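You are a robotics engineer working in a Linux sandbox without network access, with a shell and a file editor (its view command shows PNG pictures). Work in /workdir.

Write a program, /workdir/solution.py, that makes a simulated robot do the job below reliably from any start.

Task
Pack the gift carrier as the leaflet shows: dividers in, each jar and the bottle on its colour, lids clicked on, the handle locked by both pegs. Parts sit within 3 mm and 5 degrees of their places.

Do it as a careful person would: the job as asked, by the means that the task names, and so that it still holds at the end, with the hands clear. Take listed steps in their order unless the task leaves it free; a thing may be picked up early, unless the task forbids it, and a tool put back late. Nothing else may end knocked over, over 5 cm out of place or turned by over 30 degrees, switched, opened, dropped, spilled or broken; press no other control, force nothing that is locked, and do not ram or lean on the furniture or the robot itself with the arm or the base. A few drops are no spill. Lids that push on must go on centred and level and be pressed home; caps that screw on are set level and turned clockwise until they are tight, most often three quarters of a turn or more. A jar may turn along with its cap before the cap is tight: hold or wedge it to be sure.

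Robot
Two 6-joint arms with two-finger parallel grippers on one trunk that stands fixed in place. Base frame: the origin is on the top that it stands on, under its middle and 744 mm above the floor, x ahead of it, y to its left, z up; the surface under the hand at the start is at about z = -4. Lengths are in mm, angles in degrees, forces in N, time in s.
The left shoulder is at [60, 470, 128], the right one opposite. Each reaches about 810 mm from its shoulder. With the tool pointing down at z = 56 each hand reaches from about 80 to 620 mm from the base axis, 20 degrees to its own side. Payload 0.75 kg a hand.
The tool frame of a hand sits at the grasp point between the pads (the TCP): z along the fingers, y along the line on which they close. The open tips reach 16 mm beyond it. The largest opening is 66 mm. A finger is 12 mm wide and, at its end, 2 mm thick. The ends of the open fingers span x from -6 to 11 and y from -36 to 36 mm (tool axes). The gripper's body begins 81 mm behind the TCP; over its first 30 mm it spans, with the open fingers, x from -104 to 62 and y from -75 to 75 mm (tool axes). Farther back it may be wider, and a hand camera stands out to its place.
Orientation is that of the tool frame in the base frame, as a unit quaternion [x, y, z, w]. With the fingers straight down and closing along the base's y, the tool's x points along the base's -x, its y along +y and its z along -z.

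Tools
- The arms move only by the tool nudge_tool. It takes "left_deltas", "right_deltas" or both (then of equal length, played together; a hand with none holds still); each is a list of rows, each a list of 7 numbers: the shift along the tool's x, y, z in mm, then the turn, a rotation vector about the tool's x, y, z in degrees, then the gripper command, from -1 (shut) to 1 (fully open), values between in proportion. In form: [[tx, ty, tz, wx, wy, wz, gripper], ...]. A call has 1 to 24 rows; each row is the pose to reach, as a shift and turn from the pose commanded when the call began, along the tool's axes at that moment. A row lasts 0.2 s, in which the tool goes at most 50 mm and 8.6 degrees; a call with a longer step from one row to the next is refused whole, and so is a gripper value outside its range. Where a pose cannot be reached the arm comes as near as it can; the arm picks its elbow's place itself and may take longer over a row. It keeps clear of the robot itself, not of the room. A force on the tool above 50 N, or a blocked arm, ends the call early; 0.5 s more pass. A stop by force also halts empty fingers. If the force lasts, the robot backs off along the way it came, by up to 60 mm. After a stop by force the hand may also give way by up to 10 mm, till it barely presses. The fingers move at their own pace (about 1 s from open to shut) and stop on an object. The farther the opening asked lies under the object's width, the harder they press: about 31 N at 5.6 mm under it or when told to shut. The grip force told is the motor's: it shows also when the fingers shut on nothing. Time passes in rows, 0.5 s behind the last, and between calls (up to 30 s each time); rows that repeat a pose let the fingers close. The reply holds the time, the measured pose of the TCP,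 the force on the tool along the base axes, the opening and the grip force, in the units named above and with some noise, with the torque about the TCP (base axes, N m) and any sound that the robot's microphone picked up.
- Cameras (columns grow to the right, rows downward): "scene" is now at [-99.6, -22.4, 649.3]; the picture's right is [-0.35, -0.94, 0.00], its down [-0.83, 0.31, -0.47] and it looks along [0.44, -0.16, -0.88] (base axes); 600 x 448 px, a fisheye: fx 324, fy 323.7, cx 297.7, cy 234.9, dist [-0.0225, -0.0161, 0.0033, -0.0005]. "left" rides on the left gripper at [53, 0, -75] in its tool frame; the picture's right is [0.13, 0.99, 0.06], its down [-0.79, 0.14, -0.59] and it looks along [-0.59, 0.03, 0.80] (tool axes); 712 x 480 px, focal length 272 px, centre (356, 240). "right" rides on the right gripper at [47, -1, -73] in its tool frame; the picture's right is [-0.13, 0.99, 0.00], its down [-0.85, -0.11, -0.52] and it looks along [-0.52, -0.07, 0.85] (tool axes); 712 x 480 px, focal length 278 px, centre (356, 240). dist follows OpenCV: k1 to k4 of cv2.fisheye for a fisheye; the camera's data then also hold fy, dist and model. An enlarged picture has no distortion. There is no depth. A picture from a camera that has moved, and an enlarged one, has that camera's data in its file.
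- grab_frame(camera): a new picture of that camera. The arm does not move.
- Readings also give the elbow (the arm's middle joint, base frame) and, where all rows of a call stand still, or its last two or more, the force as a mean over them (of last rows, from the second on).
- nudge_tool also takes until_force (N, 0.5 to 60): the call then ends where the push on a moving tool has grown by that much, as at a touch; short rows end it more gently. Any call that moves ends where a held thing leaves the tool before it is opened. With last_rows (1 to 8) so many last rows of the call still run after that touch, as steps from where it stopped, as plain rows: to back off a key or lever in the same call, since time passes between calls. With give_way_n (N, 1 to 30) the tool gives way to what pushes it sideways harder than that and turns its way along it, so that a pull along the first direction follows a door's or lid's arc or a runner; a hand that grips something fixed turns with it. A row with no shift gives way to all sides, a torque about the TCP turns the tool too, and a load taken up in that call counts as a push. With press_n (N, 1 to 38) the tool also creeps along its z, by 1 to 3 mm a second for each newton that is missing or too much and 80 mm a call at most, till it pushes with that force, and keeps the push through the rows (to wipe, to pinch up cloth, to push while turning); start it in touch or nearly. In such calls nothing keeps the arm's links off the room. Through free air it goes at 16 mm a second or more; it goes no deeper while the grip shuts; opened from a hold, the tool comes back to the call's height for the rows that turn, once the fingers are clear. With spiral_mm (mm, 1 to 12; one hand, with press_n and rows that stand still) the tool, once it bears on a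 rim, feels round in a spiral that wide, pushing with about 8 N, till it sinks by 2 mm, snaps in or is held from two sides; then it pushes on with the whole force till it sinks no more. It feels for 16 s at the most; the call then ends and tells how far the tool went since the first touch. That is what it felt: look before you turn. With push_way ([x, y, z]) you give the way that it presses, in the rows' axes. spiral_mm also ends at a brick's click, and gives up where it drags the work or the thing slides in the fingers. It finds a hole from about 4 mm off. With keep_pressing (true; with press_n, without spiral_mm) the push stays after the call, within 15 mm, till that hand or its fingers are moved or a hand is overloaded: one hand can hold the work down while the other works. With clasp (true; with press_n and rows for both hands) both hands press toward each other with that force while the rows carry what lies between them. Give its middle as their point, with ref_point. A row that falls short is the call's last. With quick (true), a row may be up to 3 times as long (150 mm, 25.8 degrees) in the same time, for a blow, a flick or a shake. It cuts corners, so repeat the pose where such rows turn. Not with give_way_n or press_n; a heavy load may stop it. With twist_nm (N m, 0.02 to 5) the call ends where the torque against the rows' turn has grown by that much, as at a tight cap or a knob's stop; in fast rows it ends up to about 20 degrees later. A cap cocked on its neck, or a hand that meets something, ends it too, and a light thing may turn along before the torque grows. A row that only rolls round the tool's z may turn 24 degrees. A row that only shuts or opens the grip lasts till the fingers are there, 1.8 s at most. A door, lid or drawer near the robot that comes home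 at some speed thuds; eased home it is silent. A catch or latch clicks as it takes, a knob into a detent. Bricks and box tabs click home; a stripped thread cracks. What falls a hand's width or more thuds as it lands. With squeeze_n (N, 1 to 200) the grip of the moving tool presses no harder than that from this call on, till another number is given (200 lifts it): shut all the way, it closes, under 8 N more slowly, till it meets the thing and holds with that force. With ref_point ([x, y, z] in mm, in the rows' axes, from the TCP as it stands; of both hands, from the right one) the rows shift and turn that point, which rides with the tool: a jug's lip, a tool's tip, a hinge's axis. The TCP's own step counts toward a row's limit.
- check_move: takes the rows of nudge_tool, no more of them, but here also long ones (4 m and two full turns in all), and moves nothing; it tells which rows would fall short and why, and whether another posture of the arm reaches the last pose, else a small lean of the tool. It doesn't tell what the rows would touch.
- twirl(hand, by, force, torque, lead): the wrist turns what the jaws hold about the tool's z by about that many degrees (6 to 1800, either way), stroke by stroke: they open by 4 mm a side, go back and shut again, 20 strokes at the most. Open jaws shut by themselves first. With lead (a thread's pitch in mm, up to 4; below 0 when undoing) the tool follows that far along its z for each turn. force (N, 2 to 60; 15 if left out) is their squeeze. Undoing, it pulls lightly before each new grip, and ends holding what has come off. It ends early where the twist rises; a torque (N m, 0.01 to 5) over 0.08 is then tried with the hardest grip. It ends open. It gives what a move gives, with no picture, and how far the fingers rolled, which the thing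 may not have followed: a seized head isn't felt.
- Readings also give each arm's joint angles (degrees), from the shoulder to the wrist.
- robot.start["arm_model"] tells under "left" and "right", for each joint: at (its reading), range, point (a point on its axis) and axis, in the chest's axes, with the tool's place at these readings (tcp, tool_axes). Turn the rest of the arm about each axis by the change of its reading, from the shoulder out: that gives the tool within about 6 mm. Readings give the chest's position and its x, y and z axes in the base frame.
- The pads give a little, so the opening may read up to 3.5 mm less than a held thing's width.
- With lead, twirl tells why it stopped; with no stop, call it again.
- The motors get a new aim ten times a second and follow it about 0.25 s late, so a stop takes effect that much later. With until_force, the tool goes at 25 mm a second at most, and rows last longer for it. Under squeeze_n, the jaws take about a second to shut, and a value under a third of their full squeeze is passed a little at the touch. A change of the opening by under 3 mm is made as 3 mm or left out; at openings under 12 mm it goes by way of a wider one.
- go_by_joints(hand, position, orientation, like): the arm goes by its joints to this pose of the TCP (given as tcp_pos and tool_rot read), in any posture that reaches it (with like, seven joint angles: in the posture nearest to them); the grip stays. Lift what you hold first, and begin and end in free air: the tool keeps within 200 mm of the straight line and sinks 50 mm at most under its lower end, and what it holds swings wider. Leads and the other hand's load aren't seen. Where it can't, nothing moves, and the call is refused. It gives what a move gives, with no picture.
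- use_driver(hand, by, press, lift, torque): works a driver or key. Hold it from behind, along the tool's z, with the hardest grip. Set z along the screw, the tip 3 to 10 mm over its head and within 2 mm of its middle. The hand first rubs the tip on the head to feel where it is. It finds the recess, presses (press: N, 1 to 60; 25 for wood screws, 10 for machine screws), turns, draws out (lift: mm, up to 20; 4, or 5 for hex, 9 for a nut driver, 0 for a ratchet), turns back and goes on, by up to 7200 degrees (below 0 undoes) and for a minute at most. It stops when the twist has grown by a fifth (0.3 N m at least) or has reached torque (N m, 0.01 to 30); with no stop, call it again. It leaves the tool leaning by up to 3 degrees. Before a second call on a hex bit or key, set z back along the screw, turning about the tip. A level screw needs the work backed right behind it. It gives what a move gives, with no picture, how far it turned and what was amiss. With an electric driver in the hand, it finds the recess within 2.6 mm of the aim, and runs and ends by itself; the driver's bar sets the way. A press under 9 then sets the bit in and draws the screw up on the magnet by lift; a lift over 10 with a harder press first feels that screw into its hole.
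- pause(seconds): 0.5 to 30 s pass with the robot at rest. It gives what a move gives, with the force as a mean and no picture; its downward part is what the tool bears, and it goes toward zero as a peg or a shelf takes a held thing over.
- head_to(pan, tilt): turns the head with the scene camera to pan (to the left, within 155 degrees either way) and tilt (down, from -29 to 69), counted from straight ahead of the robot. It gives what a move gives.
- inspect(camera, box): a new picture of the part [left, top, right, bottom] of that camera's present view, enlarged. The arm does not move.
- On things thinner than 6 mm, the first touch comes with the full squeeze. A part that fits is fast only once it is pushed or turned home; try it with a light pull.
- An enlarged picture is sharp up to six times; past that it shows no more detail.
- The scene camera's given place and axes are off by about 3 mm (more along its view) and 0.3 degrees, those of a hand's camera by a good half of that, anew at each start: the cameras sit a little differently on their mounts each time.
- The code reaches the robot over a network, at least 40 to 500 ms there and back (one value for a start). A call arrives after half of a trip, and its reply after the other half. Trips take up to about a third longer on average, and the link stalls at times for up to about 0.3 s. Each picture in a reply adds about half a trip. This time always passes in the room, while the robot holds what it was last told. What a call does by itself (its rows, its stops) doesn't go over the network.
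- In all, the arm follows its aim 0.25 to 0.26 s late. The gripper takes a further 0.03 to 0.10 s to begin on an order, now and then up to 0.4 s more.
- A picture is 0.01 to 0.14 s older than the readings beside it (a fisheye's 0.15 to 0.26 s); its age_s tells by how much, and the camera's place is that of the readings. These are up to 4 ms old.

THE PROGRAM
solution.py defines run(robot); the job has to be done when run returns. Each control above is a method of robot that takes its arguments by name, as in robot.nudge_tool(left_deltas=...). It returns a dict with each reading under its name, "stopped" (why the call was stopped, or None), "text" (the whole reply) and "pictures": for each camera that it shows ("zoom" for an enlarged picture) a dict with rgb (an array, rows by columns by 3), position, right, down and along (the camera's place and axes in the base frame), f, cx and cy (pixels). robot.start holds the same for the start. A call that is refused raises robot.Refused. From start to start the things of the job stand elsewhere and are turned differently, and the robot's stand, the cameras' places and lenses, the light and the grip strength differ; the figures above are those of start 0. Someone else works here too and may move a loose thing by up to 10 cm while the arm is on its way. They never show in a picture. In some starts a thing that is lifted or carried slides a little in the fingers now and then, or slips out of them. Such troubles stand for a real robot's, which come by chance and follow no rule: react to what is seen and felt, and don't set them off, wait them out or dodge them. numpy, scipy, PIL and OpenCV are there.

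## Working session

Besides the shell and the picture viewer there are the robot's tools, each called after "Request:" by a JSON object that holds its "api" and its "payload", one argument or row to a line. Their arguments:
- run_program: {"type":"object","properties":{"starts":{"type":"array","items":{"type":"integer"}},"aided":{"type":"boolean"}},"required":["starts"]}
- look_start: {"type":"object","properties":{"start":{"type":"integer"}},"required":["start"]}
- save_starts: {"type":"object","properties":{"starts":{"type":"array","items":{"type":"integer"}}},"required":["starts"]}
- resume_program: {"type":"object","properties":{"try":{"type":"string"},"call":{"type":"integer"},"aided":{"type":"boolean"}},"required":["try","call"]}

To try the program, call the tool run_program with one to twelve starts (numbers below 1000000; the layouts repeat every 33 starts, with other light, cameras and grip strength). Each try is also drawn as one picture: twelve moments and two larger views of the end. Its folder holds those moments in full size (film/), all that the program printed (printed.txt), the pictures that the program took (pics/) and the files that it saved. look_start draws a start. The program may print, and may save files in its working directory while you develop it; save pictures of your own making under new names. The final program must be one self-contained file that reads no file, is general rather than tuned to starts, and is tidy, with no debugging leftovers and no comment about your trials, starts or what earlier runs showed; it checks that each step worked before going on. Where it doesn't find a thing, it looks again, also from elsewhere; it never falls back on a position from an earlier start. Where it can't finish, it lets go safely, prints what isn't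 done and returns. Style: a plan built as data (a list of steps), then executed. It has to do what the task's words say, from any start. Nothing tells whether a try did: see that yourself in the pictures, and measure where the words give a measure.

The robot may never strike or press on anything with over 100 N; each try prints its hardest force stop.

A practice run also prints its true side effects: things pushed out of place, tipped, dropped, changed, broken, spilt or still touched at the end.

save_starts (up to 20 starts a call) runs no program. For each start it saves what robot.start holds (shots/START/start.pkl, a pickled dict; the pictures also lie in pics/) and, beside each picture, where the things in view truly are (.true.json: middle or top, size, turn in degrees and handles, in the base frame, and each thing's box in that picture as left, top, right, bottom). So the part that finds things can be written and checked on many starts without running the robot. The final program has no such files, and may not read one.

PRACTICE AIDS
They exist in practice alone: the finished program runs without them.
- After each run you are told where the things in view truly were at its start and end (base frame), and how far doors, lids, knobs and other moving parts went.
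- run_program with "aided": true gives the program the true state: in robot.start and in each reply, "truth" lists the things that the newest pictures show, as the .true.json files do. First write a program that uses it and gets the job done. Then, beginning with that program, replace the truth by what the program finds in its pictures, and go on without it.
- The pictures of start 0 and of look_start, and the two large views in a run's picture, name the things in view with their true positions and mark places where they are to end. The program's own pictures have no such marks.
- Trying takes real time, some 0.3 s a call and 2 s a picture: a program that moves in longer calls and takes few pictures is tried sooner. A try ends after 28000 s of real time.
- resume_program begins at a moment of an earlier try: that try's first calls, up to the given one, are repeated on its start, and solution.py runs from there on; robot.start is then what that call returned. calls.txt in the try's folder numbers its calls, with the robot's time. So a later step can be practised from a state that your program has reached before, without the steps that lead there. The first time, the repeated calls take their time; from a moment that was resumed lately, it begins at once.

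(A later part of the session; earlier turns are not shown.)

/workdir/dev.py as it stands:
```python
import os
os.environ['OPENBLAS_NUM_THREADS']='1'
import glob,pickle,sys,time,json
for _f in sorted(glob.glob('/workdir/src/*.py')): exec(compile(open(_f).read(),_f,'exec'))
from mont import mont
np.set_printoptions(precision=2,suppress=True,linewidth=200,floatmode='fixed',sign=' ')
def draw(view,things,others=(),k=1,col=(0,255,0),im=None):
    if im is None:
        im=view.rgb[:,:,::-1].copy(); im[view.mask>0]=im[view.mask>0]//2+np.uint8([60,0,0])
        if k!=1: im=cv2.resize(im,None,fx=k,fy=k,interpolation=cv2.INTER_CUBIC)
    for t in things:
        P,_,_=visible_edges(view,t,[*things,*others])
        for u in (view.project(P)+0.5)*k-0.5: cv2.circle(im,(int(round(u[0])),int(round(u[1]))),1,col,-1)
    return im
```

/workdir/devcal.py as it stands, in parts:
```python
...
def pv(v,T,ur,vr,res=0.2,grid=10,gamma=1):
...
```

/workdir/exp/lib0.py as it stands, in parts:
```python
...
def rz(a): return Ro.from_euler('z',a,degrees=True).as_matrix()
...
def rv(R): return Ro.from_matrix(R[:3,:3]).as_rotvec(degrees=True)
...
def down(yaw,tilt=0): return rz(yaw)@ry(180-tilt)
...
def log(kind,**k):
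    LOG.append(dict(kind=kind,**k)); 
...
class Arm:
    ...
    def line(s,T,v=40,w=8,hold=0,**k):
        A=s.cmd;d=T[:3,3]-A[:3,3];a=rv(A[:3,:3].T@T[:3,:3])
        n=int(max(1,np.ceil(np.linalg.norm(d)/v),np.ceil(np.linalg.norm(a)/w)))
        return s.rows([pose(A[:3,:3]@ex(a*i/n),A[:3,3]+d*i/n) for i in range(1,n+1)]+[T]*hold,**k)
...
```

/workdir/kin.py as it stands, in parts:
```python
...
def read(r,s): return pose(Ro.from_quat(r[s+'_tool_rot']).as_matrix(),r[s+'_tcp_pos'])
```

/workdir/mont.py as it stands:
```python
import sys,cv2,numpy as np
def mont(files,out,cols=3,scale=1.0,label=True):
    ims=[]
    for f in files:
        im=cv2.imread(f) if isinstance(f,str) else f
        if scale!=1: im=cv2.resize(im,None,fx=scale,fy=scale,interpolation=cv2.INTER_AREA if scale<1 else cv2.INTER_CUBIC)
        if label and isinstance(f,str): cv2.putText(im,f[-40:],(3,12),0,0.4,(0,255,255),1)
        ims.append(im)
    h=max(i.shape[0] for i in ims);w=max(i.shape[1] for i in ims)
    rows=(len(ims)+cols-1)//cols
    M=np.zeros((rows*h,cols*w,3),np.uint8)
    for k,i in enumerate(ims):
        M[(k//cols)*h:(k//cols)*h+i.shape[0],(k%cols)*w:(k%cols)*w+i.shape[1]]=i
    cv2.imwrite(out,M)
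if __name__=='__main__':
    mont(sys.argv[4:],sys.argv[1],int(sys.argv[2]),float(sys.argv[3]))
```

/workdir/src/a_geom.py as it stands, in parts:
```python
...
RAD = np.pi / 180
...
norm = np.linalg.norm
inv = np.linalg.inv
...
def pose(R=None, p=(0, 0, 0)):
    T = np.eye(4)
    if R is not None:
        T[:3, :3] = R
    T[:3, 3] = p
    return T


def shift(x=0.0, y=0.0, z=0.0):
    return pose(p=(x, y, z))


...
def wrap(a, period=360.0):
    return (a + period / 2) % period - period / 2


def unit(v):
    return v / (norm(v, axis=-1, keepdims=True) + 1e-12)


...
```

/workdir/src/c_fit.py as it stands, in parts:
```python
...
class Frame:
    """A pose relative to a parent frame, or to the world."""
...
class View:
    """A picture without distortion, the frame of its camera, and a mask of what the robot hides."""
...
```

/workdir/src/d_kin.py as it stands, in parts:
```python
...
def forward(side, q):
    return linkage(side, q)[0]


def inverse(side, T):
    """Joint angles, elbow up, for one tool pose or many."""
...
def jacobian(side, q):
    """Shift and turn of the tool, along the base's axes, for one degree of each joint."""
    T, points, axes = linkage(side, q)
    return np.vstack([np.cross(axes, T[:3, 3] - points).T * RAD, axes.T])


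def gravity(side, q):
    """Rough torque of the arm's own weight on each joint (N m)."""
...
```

View /workdir/tmp/m.png

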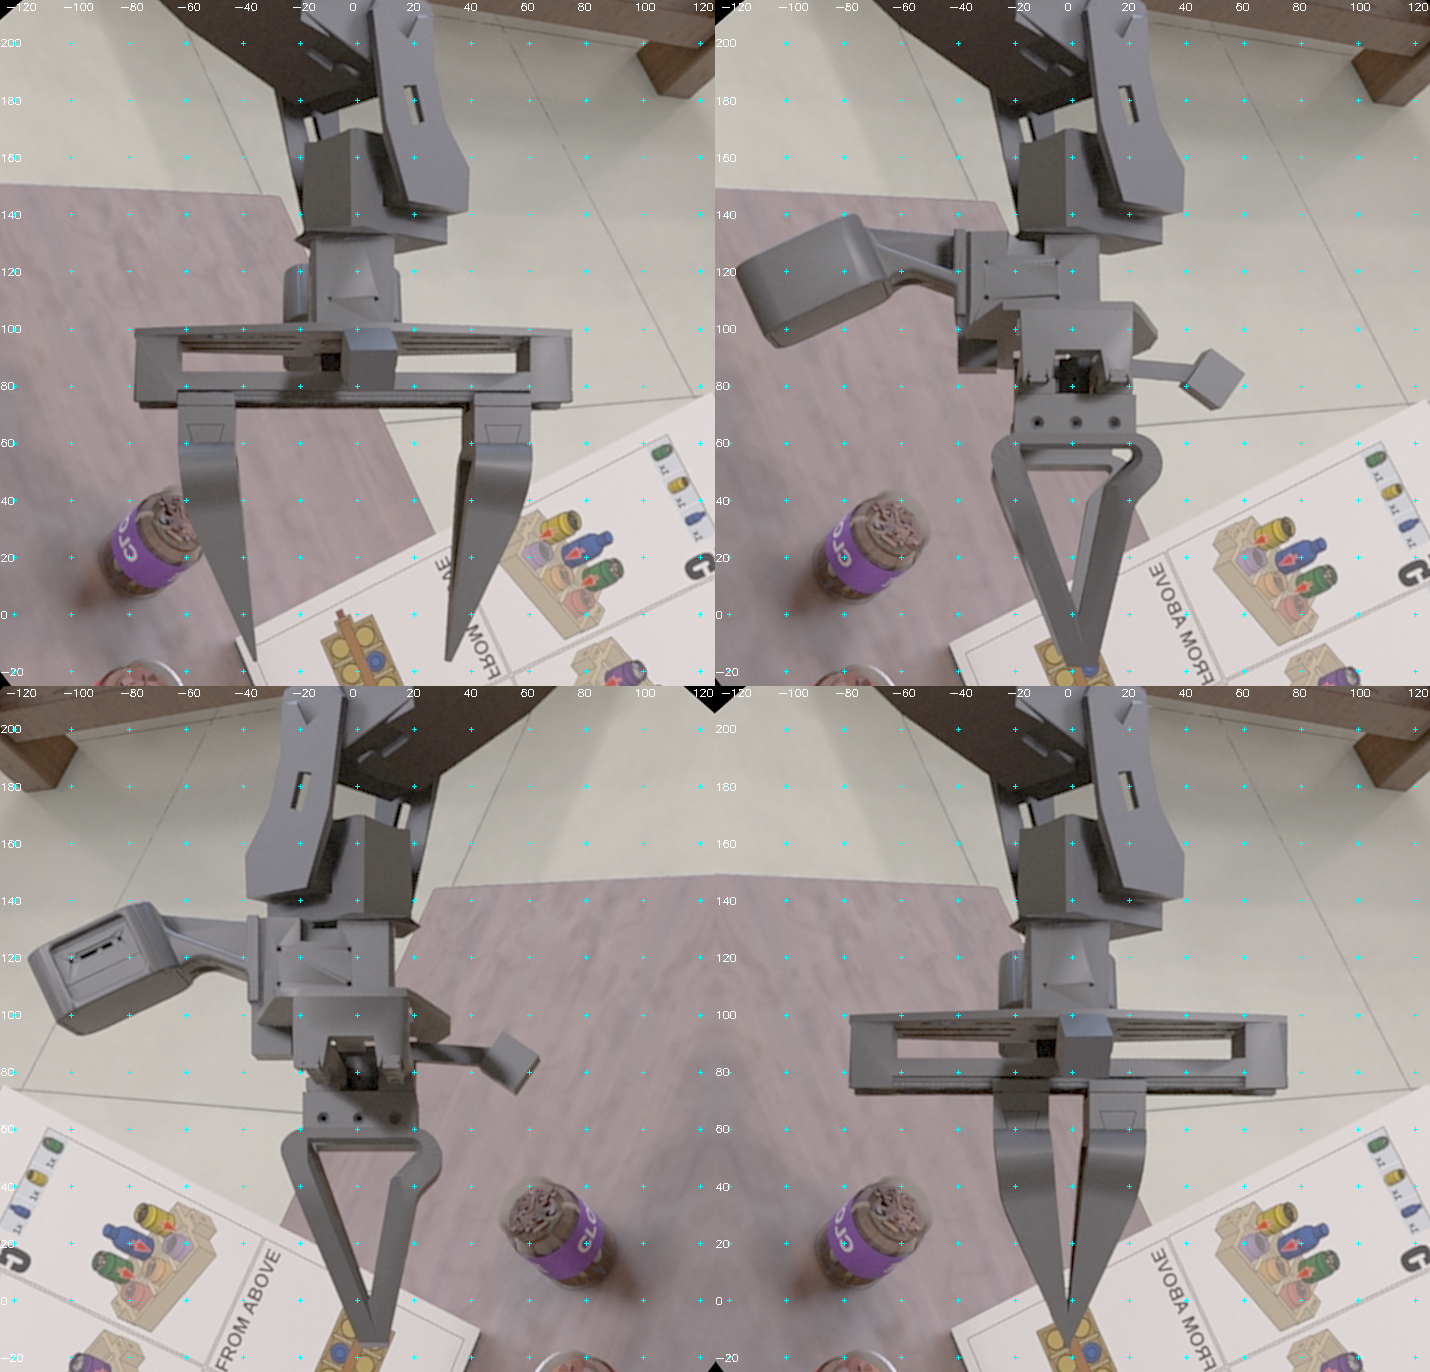

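```bash
cd /workdir; cat > t8.py <<'E'
from devcal import *
P,carT=pickle.load(open('tmp/close.pkl','rb'))
V=[View(e['p'],Frame(e['W'])) for e in P]
z0=carT[2,3]
def facing(v,xy):
    d=unit(np.array([*(np.array(xy)-v.frame.W[:2,3]),0]));u=np.cross(d,EZ)
    return pose(np.array([u,EZ,np.cross(u,EZ)]).T,[*xy,z0])
if __name__=='__main__':
    ims=[pv(V[i],facing(V[i],xy),(-35,35),(-20,105),0.2,10,0.7) for i,xy in[(29,(271,-283)),(31,(212,-359)),(4,(271,-283)),(4,(212,-359)),(41,(112,-66))]]
    mont(ims,'tmp/m.png',5)
    a=cv2.imread('tmp/m.png')
    ims=[pv(V[35],pose(rz(102),[192,-188,z0+16]),(-28,28),(-20,20),0.1,5),pv(V[24],carT@shift(119)@pose(np.array([EY,EZ,EX]).T),(-25,25),(0,48),0.12,5),cv2.resize(V[38].rgb[:,:,::-1],None,fx=.83,fy=.83)]
    mont(ims,'tmp/m.png',3)
    mont([a,cv2.imread('tmp/m.png')],'tmp/m.png',1)
E
python3 t8.py
```

```text
(no output)
```

View /workdir/tmp/m.png

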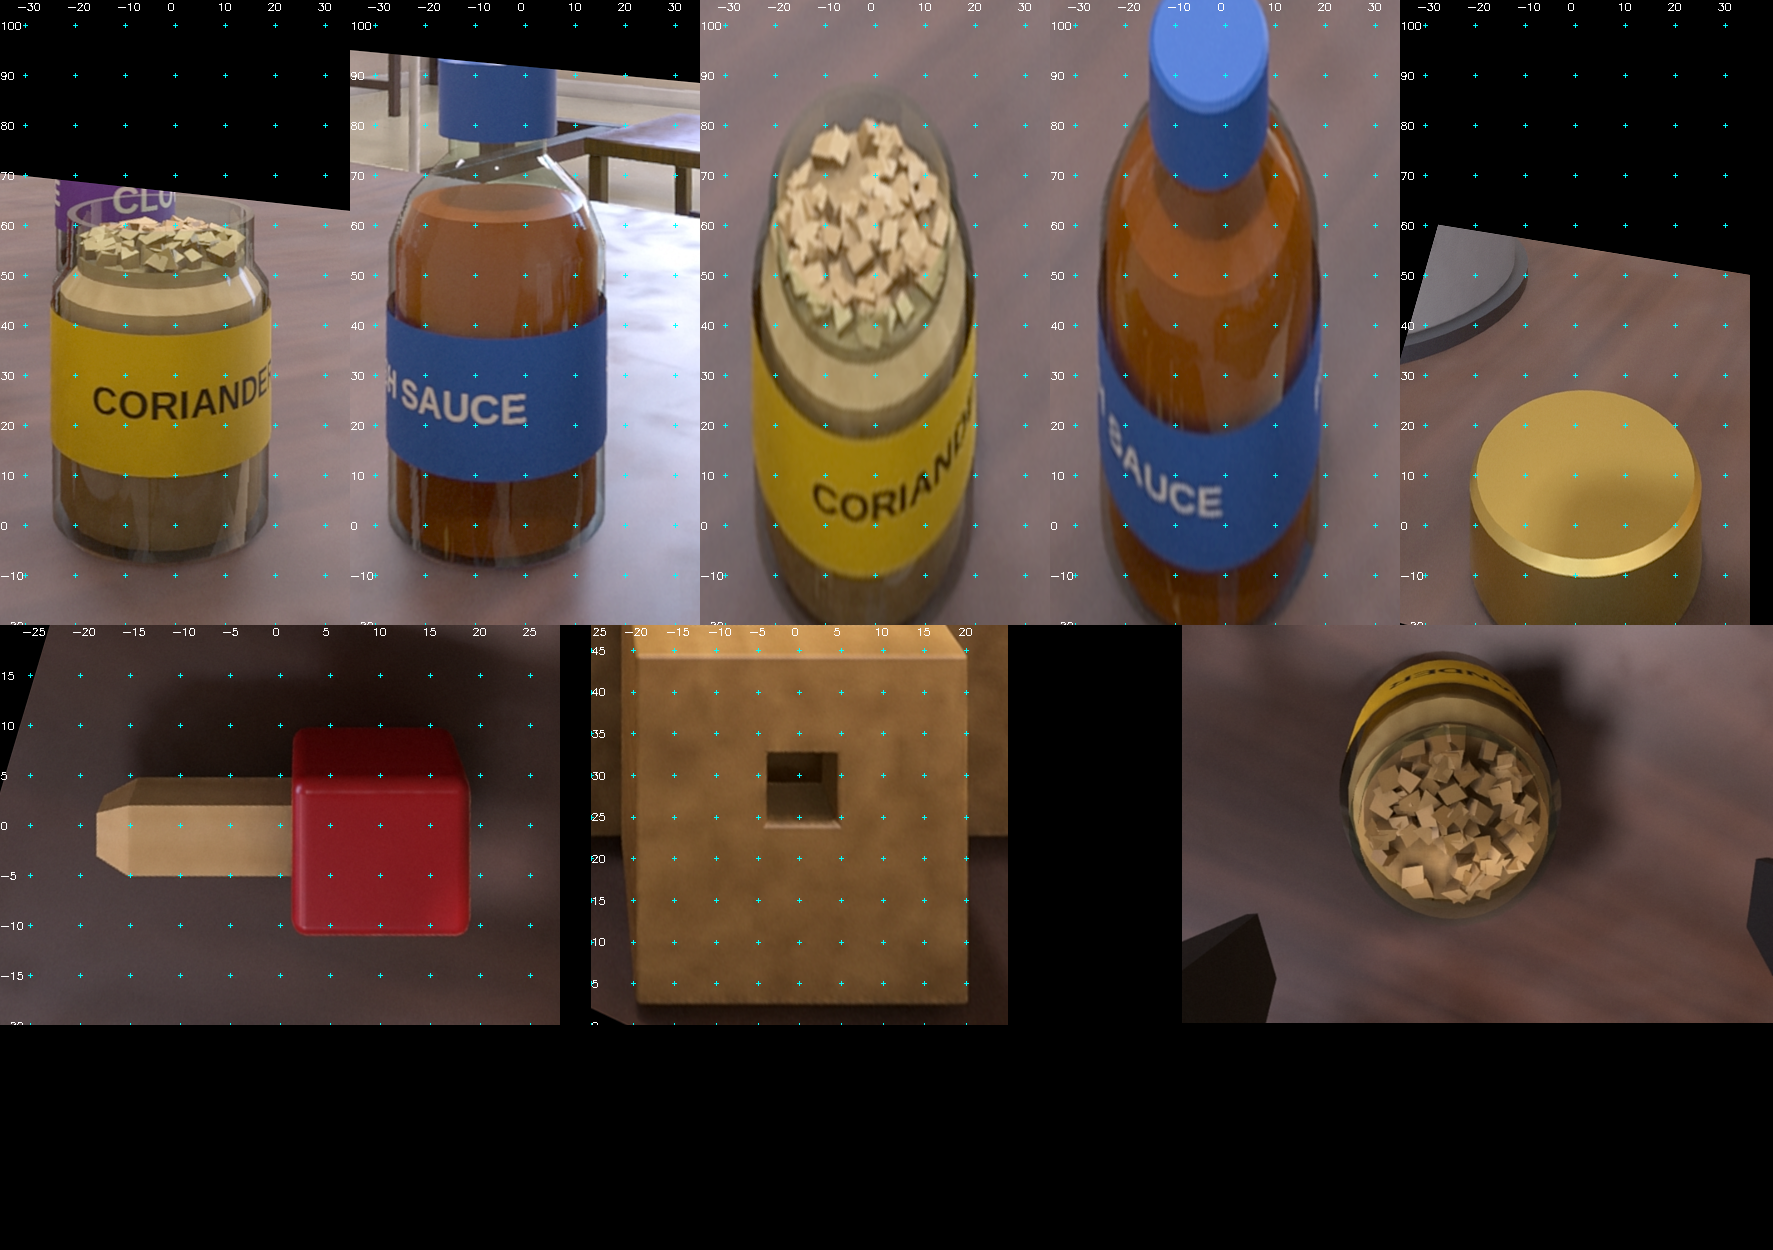

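```bash
cd /workdir; cat > t9.py <<'E'
from t8 import *
H=pose(rz(-83),[396,200,z0]);Dv=pose(rz(108),[236,257,z0])
UP=pose(np.array([EX,EZ,-EY]).T)
a=pv(V[57],H@shift(-112)@pose(np.array([EY,EZ,EX]).T),(-25,25),(-5,75),0.2,5,0.5)
b=pv(V[3],H@shift(0,-12)@UP,(-130,130),(-10,150),0.4,10,0.7)
c=cv2.resize(V[62].rgb[:,:,::-1],None,fx=.83,fy=.83)
top=np.hstack([x[:398] for x in(a,b,c)])
d=pv(V[2],Dv@shift(0,0,38),(-110,110),(-40,130),0.33,10)
e=V[60].rgb[:,:,::-1]
mont([top,np.hstack([d[:480],e])],'tmp/m.png',1)
E
python3 t9.py
```

```text
(no output)
```

View /workdir/tmp/m.png

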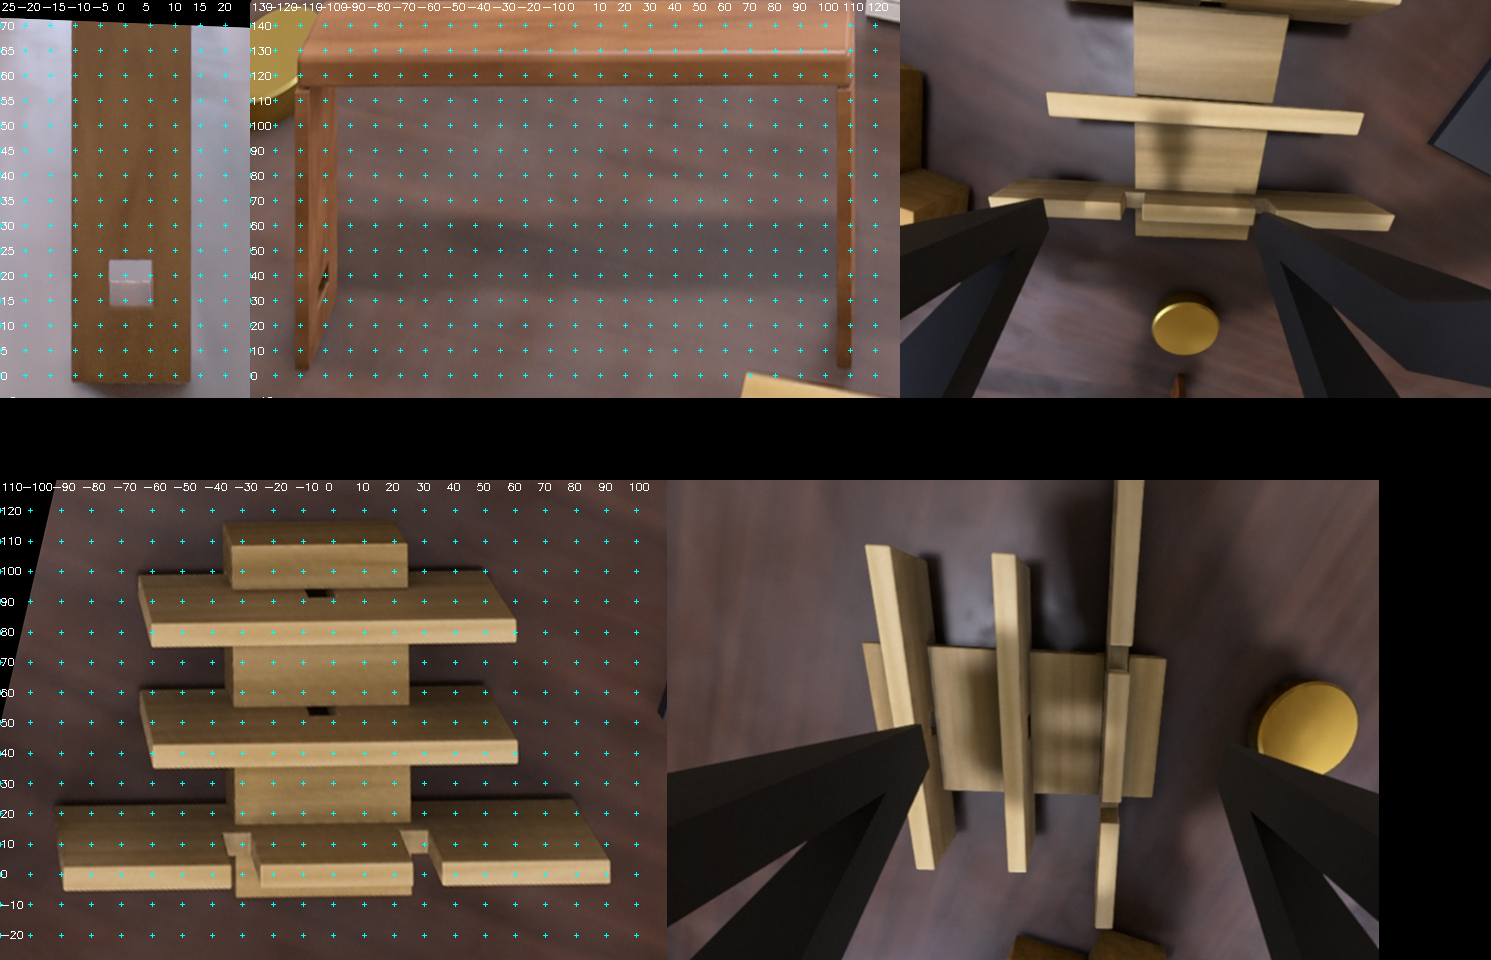

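```bash
cd /workdir; cat > t10.py <<'E'
from dev import *
import kin
for run in ['005_start0','005_start33','005_start7','007_start4']:
  L=pickle.load(open(f'runs/{run}/log.pkl','rb'))
  for s in SIDES:
    rows=[];prev=None
    for e in L:
        if e['kind']=='move' and e['side']==s:
            r=e['r'];q=inverse(s,kin.read(r,s));qc=inverse(s,e['cmd']);J=jacobian(s,q)
            tau=J[:3].T@np.array(r[s+'_force'])/RAD/1000+J[3:].T@np.array(r[s+'_moment'])
            if prev is not None and abs(q[3])<60: rows.append([wrap(qc-q),tau,gravity(s,q),q-prev,q])
            prev=q
    lag,tau,g,dq,q=np.moveaxis(np.array(rows),1,0)
    K=[];G=[];Rs=[];Fr=[];Sd=[];Of=[]
    for j in range(6):
        A=np.c_[-lag[:,j],g[:,j],np.ones(len(g))];x=np.linalg.lstsq(A,tau[:,j],rcond=1e-6)[0];K.append(x[0]);Rs.append((tau[:,j]-A@x).std())
        m=abs(dq[:,j])>0.15;A=np.c_[np.sign(dq[m,j]),g[m,j],np.ones(m.sum())];x=np.linalg.lstsq(A,lag[m,j],rcond=1e-6)[0];Fr.append(x[0]);G.append(x[1]);Of.append(x[2]);Sd.append((lag[m,j]-A@x).std())
    print(run,s,'kp',np.array(K),'res',np.array(Rs),'\n    fric',np.array(Fr),'grav',np.array(G),'\n    off',np.array(Of),'sd',np.array(Sd))
print(g.mean(0),g.std(0))
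E
python3 t10.py
```

```text
005_start0 left kp [ 0.36 -0.12  2.14 -0.00 -0.55  0.03] res [ 0.25  0.64  1.03  0.11  0.87  0.02] 
    fric [ 0.12  0.69  0.41  0.07  0.16  0.21] grav [ 0.00 -0.25 -1.72 -0.51 -0.75  0.00] 
    off [ 0.03  0.77  5.71 -0.01 -0.01  0.07] sd [ 0.15  0.23  0.33  0.14  0.27  0.22]
005_start0 right kp [ 0.26  0.28  2.28  0.08 -1.20  0.02] res [ 0.24  0.51  0.80  0.10  0.70  0.02] 
    fric [ 0.18  0.75  0.34  0.11  0.21  0.17] grav [ 0.00 -0.36 -0.59 -0.94 -0.06  0.00] 
    off [-0.06  1.26  1.68  0.01  0.05 -0.08] sd [ 0.14  0.22  0.30  0.17  0.25  0.22]
005_start33 left kp [-0.26  0.08  2.03 -0.01 -1.03  0.01] res [ 0.23  0.61  0.85  0.10  0.77  0.02] 
    fric [ 0.18  0.78  0.52  0.03  0.20  0.15] grav [ 0.00 -0.26  0.36 -2.06 -1.27  0.00] 
    off [-0.04  0.82 -1.88 -0.03  0.04  0.03] sd [ 0.17  0.23  0.35  0.16  0.27  0.26]
005_start33 right kp [-0.00  0.21  2.58  0.27 -1.25  0.01] res [ 0.19  0.41  0.74  0.10  0.77  0.02] 
    fric [ 0.19  0.78  0.37  0.07  0.17  0.20] grav [ 0.00 -0.32 -1.12 -1.12  0.02  0.00] 
    off [-0.02  1.18  3.52  0.04  0.10 -0.01] sd [ 0.10  0.23  0.27  0.18  0.21  0.22]
005_start7 left kp [ 0.17 -0.13  2.65  0.26 -0.84  0.03] res [ 0.24  0.49  0.86  0.10  0.85  0.02] 
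    fric [ 0.15  0.73  0.32  0.10  0.17  0.18] grav [ 0.00 -0.17 -0.37 -1.20 -1.05  0.00] 
    off [-0.01  0.21  0.77 -0.04  0.08  0.00] sd [ 0.13  0.22  0.32  0.13  0.18  0.18]
005_start7 right kp [-0.09  0.08  2.48  0.08 -0.63  0.03] res [ 0.25  0.56  0.90  0.10  0.86  0.02] 
    fric [ 0.16  0.70  0.37  0.10  0.17  0.19] grav [ 0.00 -0.22  0.85 -1.91 -0.98 -0.00] 
    off [ 0.01  0.59 -3.64 -0.02  0.04  0.02] sd [ 0.10  0.25  0.33  0.12  0.28  0.24]
007_start4 left kp [ 0.53  0.30  2.26 -0.17 -0.76  0.03] res [ 0.22  0.48  0.82  0.08  0.74  0.03] 
    fric [ 0.13  0.42  0.43  0.13  0.22  0.13] grav [ 0.00 -0.10 -0.74  0.38 -0.79  0.00] 
    off [ 0.03 -0.01  1.99 -0.14  0.12  0.08] sd [ 0.15  0.32  0.29  0.11  0.19  0.23]
007_start4 right kp [ 0.46  0.50  2.29  0.05 -0.07 -0.00] res [ 0.22  0.48  0.65  0.11  0.53  0.03] 
    fric [ 0.14  0.36  0.26 -0.00  0.07  0.10] grav [ 0.00  0.01 -0.23 -0.17 -0.36  0.00] 
    off [ 0.09 -0.78  0.30  0.02  0.05  0.01] sd [ 0.09  0.33  0.35  0.31  0.28  0.41]
[ 0.00  4.86  3.54 -0.02  0.16  0.00] [ 0.00  0.93  0.28  0.10  0.18  0.00]
```

```bash
cd /workdir; cat > exp/e4.py <<'E'
class Sv(Arm):
    def __init__(s,*a):
        super().__init__(*a);s.learn=np.zeros((2,6))
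    def q(s): return inverse(s.side,s.read())
    def band(s,q):
        g=gravity(s.side,q)
        mid=-g*[0,.21,.09,.8,.6,0];half=np.array([.15,.12*g[1],.11*g[2],.25,.25,.2])
        return np.array([mid-half,mid+half])
    def go(s,T,v=4,push=None,hold=0):
        q0=s.q();q1=inverse(s.side,T);lag0=inverse(s.side,s.cmd)-q0
        d=q1-q0;up=(d>0).astype(int);mv=abs(d)>0.04;J=np.arange(6)
        lag=(s.band(q1)+s.learn)[up,J]
        lag=np.where(mv,lag,lag0)
        n=int(max(1,np.ceil(norm(T[:3,3]-s.read()[:3,3])/v)))
        s.rows([forward(s.side,q0+d*i/n+lag) for i in range(1,n+1)]+[forward(s.side,q1+lag)]*hold)
        q=s.q();new=inverse(s.side,s.cmd)-q-s.band(q)[up,J]
        s.learn[up,J]=np.where(mv,new,s.learn[up,J])
        M=s.read();out('  e',M[:3,3]-T[:3,3],rv(M@inv(T)),'want',d,'miss',q-q1,'lag',inverse(s.side,s.cmd)-q)
        return M[:3,3]-T[:3,3]
np.set_printoptions(precision=2,suppress=True,linewidth=250,floatmode='fixed',sign=' ')
def out(*a): print(*a,file=open('log.txt','a'))
def run(robot):
    A={s:Sv(robot,s) for s in('left','right')}
    park={'left':pose(down(0),[330,440,280]),'right':pose(down(0),[330,-500,280])}
    for s in A: A[s].line(park[s])
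    rng=np.random.default_rng(2)
    a=A['right']
    for i in range(8):
        T=pose(down(rng.uniform(0,120),rng.uniform(0,20)),[rng.uniform(180,270),rng.uniform(-60,40),130])
        a.line(shift(z=25)@T);a.learn*=0;out('target',i,a.q().round(),gravity('right',a.q()))
        a.go(shift(z=15)@T);a.go(shift(z=8)@T);a.go(shift(z=3)@T)
        for k in range(5):
            e=a.go(T)
            if norm(e[:2])<0.35 and abs(e[2])<1: break
        out(' down');a.go(shift(z=-4)@T,2)
    a.grip=-1
    T=pose(down(70),[120,-70,60]);a.line(shift(z=80)@T);a.line(T);a.go(shift(z=-35)@T)
    out('touch')
    for z in range(40,62,3):
        a.go(shift(z=-z)@T);a.learn*=0;out(z,a.read()[:3,3],a.r['right_force'],a.r['right_moment'])
    qc=inverse('right',a.cmd)
    def show(t): out(t,a.read()[:3,3],rv(a.read()@inv(T)),a.r['right_force'],a.r['right_moment'],inverse('right',a.cmd)-a.q())
    Jf=jacobian('right',a.q())[:3].T/RAD/1000;kp=np.array([43,265,227,10,37,10])*RAD
    out('Jf',Jf.T)
    for F in(5,10,20):
        a.line(forward('right',qc+Jf@[0,0,-F]/kp),v=5,hold=3);show(F)
    qc=inverse('right',a.cmd)
    for j,d in enumerate([1,.5,.5,3,2,3]):
        for sg in(1,-1,0):
            a.line(forward('right',qc+np.eye(6)[j]*d*sg),v=5,hold=3);show('j%d %+.1f'%(j,d*sg))
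    a.line(shift(z=-35)@T,v=10);show('up')
    a.line(shift(z=-70)@T,v=5,until_force=8);show('until');out(a.r['text'].split('chest position')[1][100:]);out(a.r['stopped'])
    a.cmd=a.read();a.line(a.cmd,hold=2);show('stay')
    a.line(a.cmd,hold=15,press_n=20);show('press');out(a.r['text'].split('right_elbow')[1]);out(a.r['stopped'])
    a.cmd=a.read();a.line(a.cmd,hold=2);show('stay')
    a.line(shift(z=60)@a.cmd,v=10);show('up')
E
cat exp/lib0.py src/a_geom.py src/d_kin.py exp/e4.py > solution.py
```

```text
(no output)
```

Request:
{"api": "run_program", "payload": {
  "starts": [7],
  "aided": true
}}

```text
start 7: the program ran to its end; ended at 164 s after 118 calls; force stops 0; side effects: none; picture: runs/008_start7/film.png
truly, at the start (base frame, mm): gift carrier middle [261.0, -2.0, 11.0], turned -93.0 degrees; long divider middle [233.0, 274.0, 10.0], turned 54.0 degrees; short divider middle [203.0, 296.0, 10.0], turned 54.0 degrees; short divider middle [173.0, 317.0, 10.0], turned 54.0 degrees; star anise jar middle [345.0, -402.0, 19.0], turned 146.0 degrees; cinnamon jar middle [314.0, -230.0, 19.0], turned -133.0 degrees; clove jar middle [279.0, -320.0, 19.0], turned -20.0 degrees; cardamom jar middle [469.0, -202.0, 19.0], turned -11.0 degrees; coriander jar middle [367.0, -202.0, 19.0], turned -170.0 degrees; fish sauce bottle middle [445.0, -329.0, 34.0], turned -74.0 degrees; carrying handle middle [397.0, 128.0, 49.0], turned -88.0 degrees; locking peg middle [154.0, -222.0, -2.0], turned -78.0 degrees; locking peg middle [453.0, -136.0, -2.0], turned -80.0 degrees; jar lid middle [258.0, 476.0, -2.0], turned -107.0 degrees; jar lid middle [224.0, -219.0, -2.0], turned 162.0 degrees; jar lid middle [114.0, -278.0, -2.0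], turned -58.0 degrees
truly, at the end (base frame, mm): gift carrier middle [261.0, -2.0, 11.0], turned -93.0 degrees; long divider middle [233.0, 274.0, 10.0], turned 54.0 degrees; short divider middle [203.0, 296.0, 10.0], turned 54.0 degrees; short divider middle [173.0, 317.0, 10.0], turned 54.0 degrees; star anise jar middle [345.0, -402.0, 19.0], turned 146.0 degrees; cinnamon jar middle [314.0, -230.0, 19.0], turned -133.0 degrees; cardamom jar middle [469.0, -202.0, 19.0], turned -11.0 degrees; coriander jar middle [367.0, -202.0, 19.0], turned -170.0 degrees; fish sauce bottle middle [445.0, -329.0, 34.0], turned -74.0 degrees; carrying handle middle [397.0, 128.0, 49.0], turned -88.0 degrees; locking peg middle [154.0, -222.0, -2.0], turned -78.0 degrees; locking peg middle [453.0, -136.0, -2.0], turned -80.0 degrees; jar lid middle [258.0, 476.0, -2.0], turned -107.0 degrees; jar lid middle [114.0, -278.0, -2.0], turned -58.0 degrees; jar lid middle [333.0, 363.0, -2.0], turned 35.0 degrees; jar lid middle [370.0, -53.0, -2.0], turned 63.0 degrees
STOP stopped in row 7 (right hand): the force on the tool changed by as much as was asked; the commanded pose now lies on the row's line, as far along as the tool got
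```

```bash
cd /workdir; f=$(ls -d runs/*start7 | tail -1); head -19 $f/log.txt; sed -n '20,/touch/p' $f/log.txt | cut -c1-24 | tr '\n' ' ' | sed 's/target/\n/g'; echo; sed -n '/touch/,$p' $f/log.txt | grep -v want
```

```text
target 0 [67.00 17.00 81.00 -4.00 77.00 36.00] [ 0.00  6.67  3.77  0.05  0.06 -0.00]
  e [ 2.02  0.51  8.00] [ 0.68 -0.75 -0.11] want [-0.05  0.83  0.68  0.27 -1.89 -0.14] miss [-0.02 -0.62 -0.55 -0.43  0.25  0.14] lag [-0.13  0.01  0.62  0.65 -0.54 -0.34]
  e [-0.48  0.71  1.50] [ 0.49 -0.09  0.01] want [ 0.02  0.87  1.53  0.41 -1.48 -0.06] miss [ 0.04 -0.29  0.17  0.11 -0.36  0.03] lag [-0.17  0.30  0.45  0.54 -0.17 -0.37]
  e [ 1.12 -0.69 -0.20] [-0.30 -0.31  0.33] want [-0.04  0.49  0.51 -0.12 -0.51  0.03] miss [ 0.00  0.06 -0.04 -0.39  0.11 -0.26] lag [-0.13  0.24  0.49  0.11 -0.28 -0.11]
  e [-0.38  0.01  0.00] [-0.03  0.13 -0.26] want [-0.00  0.07  0.44  0.38 -0.63  0.29] miss [ 0.01  0.03 -0.06  0.09  0.12  0.24] lag [-0.14  0.20  0.55  0.45 -0.40 -0.04]
  e [ 1.32 -0.59 -0.10] [-0.28 -0.30 -0.03] want [-0.01 -0.03  0.06 -0.09 -0.12 -0.24] miss [-0.01  0.09 -0.12 -0.41  0.16  0.09] lag [-0.12  0.11  0.67  0.52 -0.57 -0.46]
  e [ 0.32 -0.09  7.90] [ 1.08 -0.52  0.28] want [ 0.01 -0.09  0.12  0.41 -0.16 -0.09] miss [-0.03 -1.10  0.20 -0.03 -0.31 -0.28] lag [-0.09 -1.13  0.47  0.49 -0.26 -0.18]
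  e [ 0.22  0.91  2.60] [ 0.13 -0.06 -0.03] want [ 0.03  1.10 -0.20  0.03  0.31  0.28] miss [ 0.03 -0.02 -0.46 -0.01  0.35  0.04] lag [-0.12  0.22 -0.28  0.49 -0.13 -0.08]
  e [ 0.22 -0.09 -1.10] [ 0.13 -0.06 -0.03] want [-0.03  0.02  0.46  0.01 -0.35 -0.04] miss [-0.03 -0.04  0.29 -0.02 -0.39  0.04] lag [-0.09  0.27  0.18  0.51  0.14 -0.12]
 down
  e [-0.38 -0.59  1.00] [ 0.02 -0.09 -0.04] want [ 0.03  0.22  0.23  0.00 -0.30  0.01] miss [ 0.05 -0.21  0.13 -0.09  0.03  0.11] lag [-0.15  0.43  0.05  0.60  0.10 -0.23]
target 1 [72.00  8.00 97.00 -1.00 62.00  0.00] [ 0.00  5.81  3.80  0.01  0.17 -0.00]
  e [ 1.49  0.89  8.50] [ 1.07 -0.99  0.01] want [-0.18 -0.46  1.47  0.82 -1.74 -0.43] miss [ 0.13 -0.92 -0.21 -0.72 -0.19  0.32] lag [-0.28 -0.98  0.29  0.97 -0.17 -0.52]
  e [-0.61  0.09  7.60] [ 1.04 -0.17  0.10] want [-0.13  1.28  1.12  0.72 -1.08 -0.33] miss [-0.00 -1.00  0.01  0.21 -0.05 -0.17] lag [-0.28  0.48  0.28  0.76 -0.11 -0.35]
  e [ 2.59 -0.51 -2.00] [-0.35 -0.58 -0.14] want [ 0.00  1.27  0.62 -0.21 -0.85  0.17] miss [-0.04  0.26  0.03 -0.79 -0.13  0.35] lag [-0.24  0.21  0.25  0.54  0.03 -0.15]
  e [ 1.09 -0.51  0.80] [-0.33  0.01 -0.32] want [ 0.04 -0.08  0.34  0.79 -0.41 -0.35] miss [-0.09  0.10 -0.35 -0.17  0.57  0.29] lag [-0.15 -1.11  0.61  0.93 -0.54 -0.64]
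  e [-0.51  0.89  0.90] [ 0.01  0.10 -0.13] want [ 0.09 -0.10  0.35  0.17 -0.57 -0.29] miss [ 0.08  0.08 -0.29  0.05  0.23  0.20] lag [ 0.07 -1.19  0.90  0.89 -0.78 -0.84]
  e [-0.21 -0.51 -1.10] [ 0.19 -0.24  0.41] want [-0.08 -0.08  0.29 -0.05 -0.23 -0.20] miss [ 0.04 -0.17  0.50 -0.09 -0.59 -0.36] lag [-0.32 -1.01  0.40  0.64 -0.19 -0.49]
  e [ 0.69  0.99  1.30] [ 0.25 -0.01 -0.23] want [-0.04  0.17 -0.50  0.09  0.59  0.36] miss [-0.06 -0.00 -0.22  0.03 -0.02  0.17] lag [-0.26  0.21 -0.53  0.86  0.16 -0.32]
  e [-0.21  0.39  0.20]   down   e [-0.61 -1.01 -0.20]  
 2 [72.00 13.00 88   e [ 0.70  1.49  8.10]    e [ 0.30 -0.31  1.10]    e [-0.20 -0.11 -0.60]    e [ 1.00 -0.31  0.20]    e [-1.20 -0.11  8.70]    e [ 2.40 -0.61  2.30]    e [ 2.70 -0.41  0.00]    e [-1.20  0.39 -0.10]   down   e [-1.90  0.19  1.30]  
 3 [73.00 20.00 78   e [ 1.55  1.38  5.60]    e [-1.65  0.38  2.40]    e [ 2.25 -0.92  2.00]    e [ 0.95 -0.52 -0.40]    e [ 1.05  1.88  1.10]    e [-0.55 -0.42  9.60]    e [-0.35 -0.82 -1.60]    e [ 0.55 -0.52 -0.70]   down   e [ 0.05 -0.22 -0.10]  
 4 [ 66.00  15.00    e [ 1.25  0.47  9.80]    e [-0.55  0.57  7.80]    e [ 1.85 -1.13 -1.10]    e [ 1.25 -0.63 -0.40]    e [-0.95  0.77 -0.20]    e [ 0.25  0.07  0.20]   down   e [ 0.45 -0.83 -0.70]  
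 5 [69.00 28.00 64   e [ 1.29  0.84  7.40]    e [-1.11  0.54  3.20]    e [-1.01  0.04  0.00]    e [ 1.39 -0.06  0.60]    e [-0.01 -0.36  9.20]    e [ 0.09  1.74  3.20]    e [ 0.69  0.44 -0.90]    e [ 2.29 -1.36 -0.80]   down   e [-1.21  0.14  1.60]  
 6 [ 76.00  21.00    e [  1.22   1.32  12.5   e [ 0.82 -0.78  5.30]    e [ 0.82  0.22 -0.90]    e [ 0.92 -0.28  0.50]    e [ 0.02 -0.48 -1.60]    e [-0.48  1.22  3.90]    e [ 0.72  0.72  1.90]    e [-0.08 -0.48 -2.50]   down   e [ 0.12 -0.58 -0.40]  
 7 [76.00 33.00 56   e [ 0.33  1.56  5.60]    e [ 0.63  0.86 -0.70]    e [ 1.43 -0.54  0.70]    e [ 0.13 -1.44 -1.80]    e [ 0.33  0.96  2.50]    e [-0.07 -1.24  1.50]    e [ 0.43 -0.64  0.60]    e [ 0.13 -0.24  0.70]   down   e [ 0.53  0.76  3.10]    e [ 1.80 -0.80 -0.30]  touch 
touch
40 [120.20 -70.00  18.90] [0.0, -4.5, 0.6] [0.03, -0.07, 0.0]
43 [123.30 -69.10  18.80] [0.1, 0.4, 0.0] [-0.13, 0.06, -0.03]
46 [123.10 -66.70  18.60] [0.6, 2.6, 1.7] [-0.2, -0.01, 0.02]
49 [122.80 -65.80  17.30] [0.5, 0.6, 1.5] [-0.03, -0.02, 0.01]
52 [122.20 -66.10  15.00] [0.4, 0.5, 1.1] [-0.05, -0.04, 0.0]
55 [122.80 -65.50  11.70] [0.0, 0.7, 2.4] [-0.16, 0.02, 0.0]
58 [122.30 -65.80   9.30] [-0.3, 1.6, 1.9] [-0.14, 0.0, 0.05]
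61 [122.40 -65.90   7.20] [-1.0, 1.1, 1.9] [-0.18, -0.02, 0.02]
Jf [[-0.40 -0.02 -0.06 -0.16 -0.03  0.00]
 [ 0.06 -0.12 -0.37  0.02 -0.20  0.00]
 [ 0.00 -0.41 -0.25 -0.00 -0.00  0.00]]
5 [122.30 -67.70   4.60] [ 0.87 -0.65 -0.11] [0.9, 2.2, 9.9] [-0.2, 0.02, -0.06] [-0.13  0.62  0.44  0.94 -0.07 -0.69]
10 [122.40 -67.70   4.60] [ 0.90 -0.49 -0.11] [-0.4, 1.6, 13.1] [-0.19, 0.03, -0.05] [-0.03  1.06  0.75  0.76 -0.03 -0.46]
20 [122.60 -67.80   4.60] [ 0.84 -0.39 -0.11] [0.7, 2.4, 21.9] [-0.2, 0.03, 0.0] [ 0.04  1.92  1.42  0.73 -0.06 -0.33]
j0 +1.0 [122.60 -67.90   4.60] [ 0.81 -0.55  0.05] [3.5, -1.4, 25.0] [-0.04, -0.03, -0.05] [ 0.96  1.93  1.40  0.93 -0.05 -0.37]
j0 -1.0 [122.60 -67.60   4.70] [ 0.86 -0.23 -0.20] [-2.3, 1.0, 22.5] [-0.09, 0.08, 0.05] [-0.89  1.90  1.47  0.52 -0.09 -0.22]
j0 +0.0 [122.60 -67.80   4.60] [ 0.84 -0.39 -0.36] [0.2, 3.5, 23.4] [-0.1, 0.1, -0.06] [ 0.04  1.92  1.42  0.73 -0.06 -0.58]
j1 +0.5 [122.70 -67.80   4.60] [ 0.84 -0.39 -0.36] [-0.3, -0.9, 26.5] [-0.04, 0.03, 0.01] [ 0.05  2.41  1.43  0.73 -0.06 -0.57]
j1 -0.5 [122.50 -67.80   4.60] [ 0.77 -0.30 -0.36] [-0.5, 0.8, 20.9] [0.1, 0.06, -0.03] [ 0.06  1.38  1.49  0.62 -0.17 -0.49]
j1 +0.0 [122.60 -67.80   4.60] [ 0.84 -0.39 -0.36] [0.3, 1.7, 23.0] [-0.24, 0.12, -0.02] [ 0.04  1.92  1.42  0.73 -0.06 -0.58]
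j2 +0.5 [122.70 -67.80   4.60] [ 0.90 -0.49 -0.36] [0.1, 6.5, 27.3] [-0.25, 0.08, 0.0] [ 0.01  1.95  1.86  0.83  0.05 -0.68]
j2 -0.5 [122.50 -67.70   4.60] [ 0.68 -0.37 -0.36] [-1.8, -4.2, 22.3] [0.0, 0.11, 0.01] [ 0.02  1.82  1.09  0.72 -0.29 -0.59]
j2 +0.0 [122.60 -67.80   4.60] [ 0.68 -0.37 -0.36] [0.4, 1.9, 24.9] [-0.29, 0.15, 0.02] [ 0.04  1.83  1.57  0.72 -0.28 -0.58]
j3 +3.0 [123.00 -67.90   4.20] [ 0.83  1.42 -2.11] [4.2, 2.4, 23.6] [-0.27, 0.0, 0.13] [ 0.97  1.73  1.63  1.46 -0.38 -0.01]
j3 -3.0 [122.30 -67.20   4.60] [ 0.50 -2.31  1.68] [-3.0, 3.8, 25.7] [-0.25, 0.22, -0.12] [-0.97  1.80  1.58  0.20 -0.18 -1.06]
j3 +0.0 [122.60 -67.50   4.50] [ 0.69 -0.78  0.37] [0.2, 3.2, 21.1] [-0.15, 0.04, 0.09] [-0.17  1.81  1.57  1.24 -0.20 -0.36]
j4 +2.0 [122.80 -67.60   4.50] [ 0.74 -0.46  0.05] [1.9, 12.3, 13.8] [0.34, -0.06, 0.01] [ 0.02  1.83  1.55  0.82  1.82 -0.24]
j4 -2.0 [122.60 -67.70   4.50] [ 1.06 -0.52 -0.11] [-2.1, -12.5, 37.0] [-0.36, 0.18, -0.01] [-0.01  2.01  1.23  0.84 -1.72 -0.44]
j4 +0.0 [122.60 -67.90   4.60] [ 1.09 -0.36 -0.11] [0.6, 2.2, 26.2] [-0.24, 0.07, 0.02] [ 0.08  2.06  1.18  0.63  0.29 -0.23]
j5 +3.0 [123.00 -68.00   4.60] [ 1.00 -0.42 -2.52] [0.6, 0.6, 21.0] [0.03, 0.02, 0.04] [ 0.08  2.02  1.25  0.76  0.17  0.28]
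j5 -3.0 [122.30 -67.80   4.60] [ 0.93 -0.33  1.93] [-1.3, -0.3, 22.6] [0.11, 0.01, -0.06] [ 0.04  1.97  1.33  0.60  0.06 -1.21]
j5 +0.0 [122.50 -67.90   4.60] [ 0.90 -0.49  0.21] [0.2, 0.1, 22.1] [-0.07, -0.01, 0.09] [-0.02  1.97  1.32  0.83  0.06 -0.12]
up [122.10 -75.20  15.30] [-1.64 -0.45  0.05] [0.1, -0.4, -3.0] [0.15, -0.02, -0.04] [ 0.06 -1.13 -0.41  0.83 -0.01 -0.36]
until [123.00 -67.80   4.50] [ 0.23 -0.53  0.05] [-0.3, 3.0, 2.6] [0.09, 0.03, 0.03] [ 0.00  0.00  0.00  0.00  0.00  0.00]
: [22.4, 68.8]
stopped in row 7 (right hand): the force on the tool changed by as much as was asked; the commanded pose now lies on the row's line, as far along as the tool got
stopped in row 7 (right hand): the force on the tool changed by as much as was asked; the commanded pose now lies on the row's line, as far along as the tool got
stay [123.10 -67.80   4.50] [ 0.21 -0.69  0.05] [0.3, 4.9, 1.5] [0.08, 0.02, -0.05] [-0.07 -0.00  0.01  0.20 -0.01 -0.19]
press [123.20 -68.00   4.50] [ 0.75 -0.87  0.05] [-1.6, -8.0, 21.5] [-0.35, 0.17, -0.05] [-0.09  0.31 -0.54  0.33  0.78 -0.30]
: [85.0, -306.9, 384.9]
right joints allow a turn about the tool's z of: [160.0, -180.0]
chest position: [-0.1, -0.1, 127.9]
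chest axes: [[1.0, 0.0, 0.0001], [0.0, 1.0, -0.0001], [-0.0001, 0.0001, 1.0]]
head pan, tilt: [22.4, 68.8]
None
stay [123.20 -68.00   4.50] [ 0.75 -0.87  0.05] [-0.5, -7.2, 20.8] [-0.41, 0.13, -0.02] [ 0.00  0.00  0.00  0.00  0.00  0.00]
up [122.10 -72.90  43.20] [-1.32 -0.51  0.05] [0.7, -0.4, -3.0] [0.17, 0.02, -0.08] [-0.02 -2.31 -1.08 -0.05  1.29 -0.03]
```

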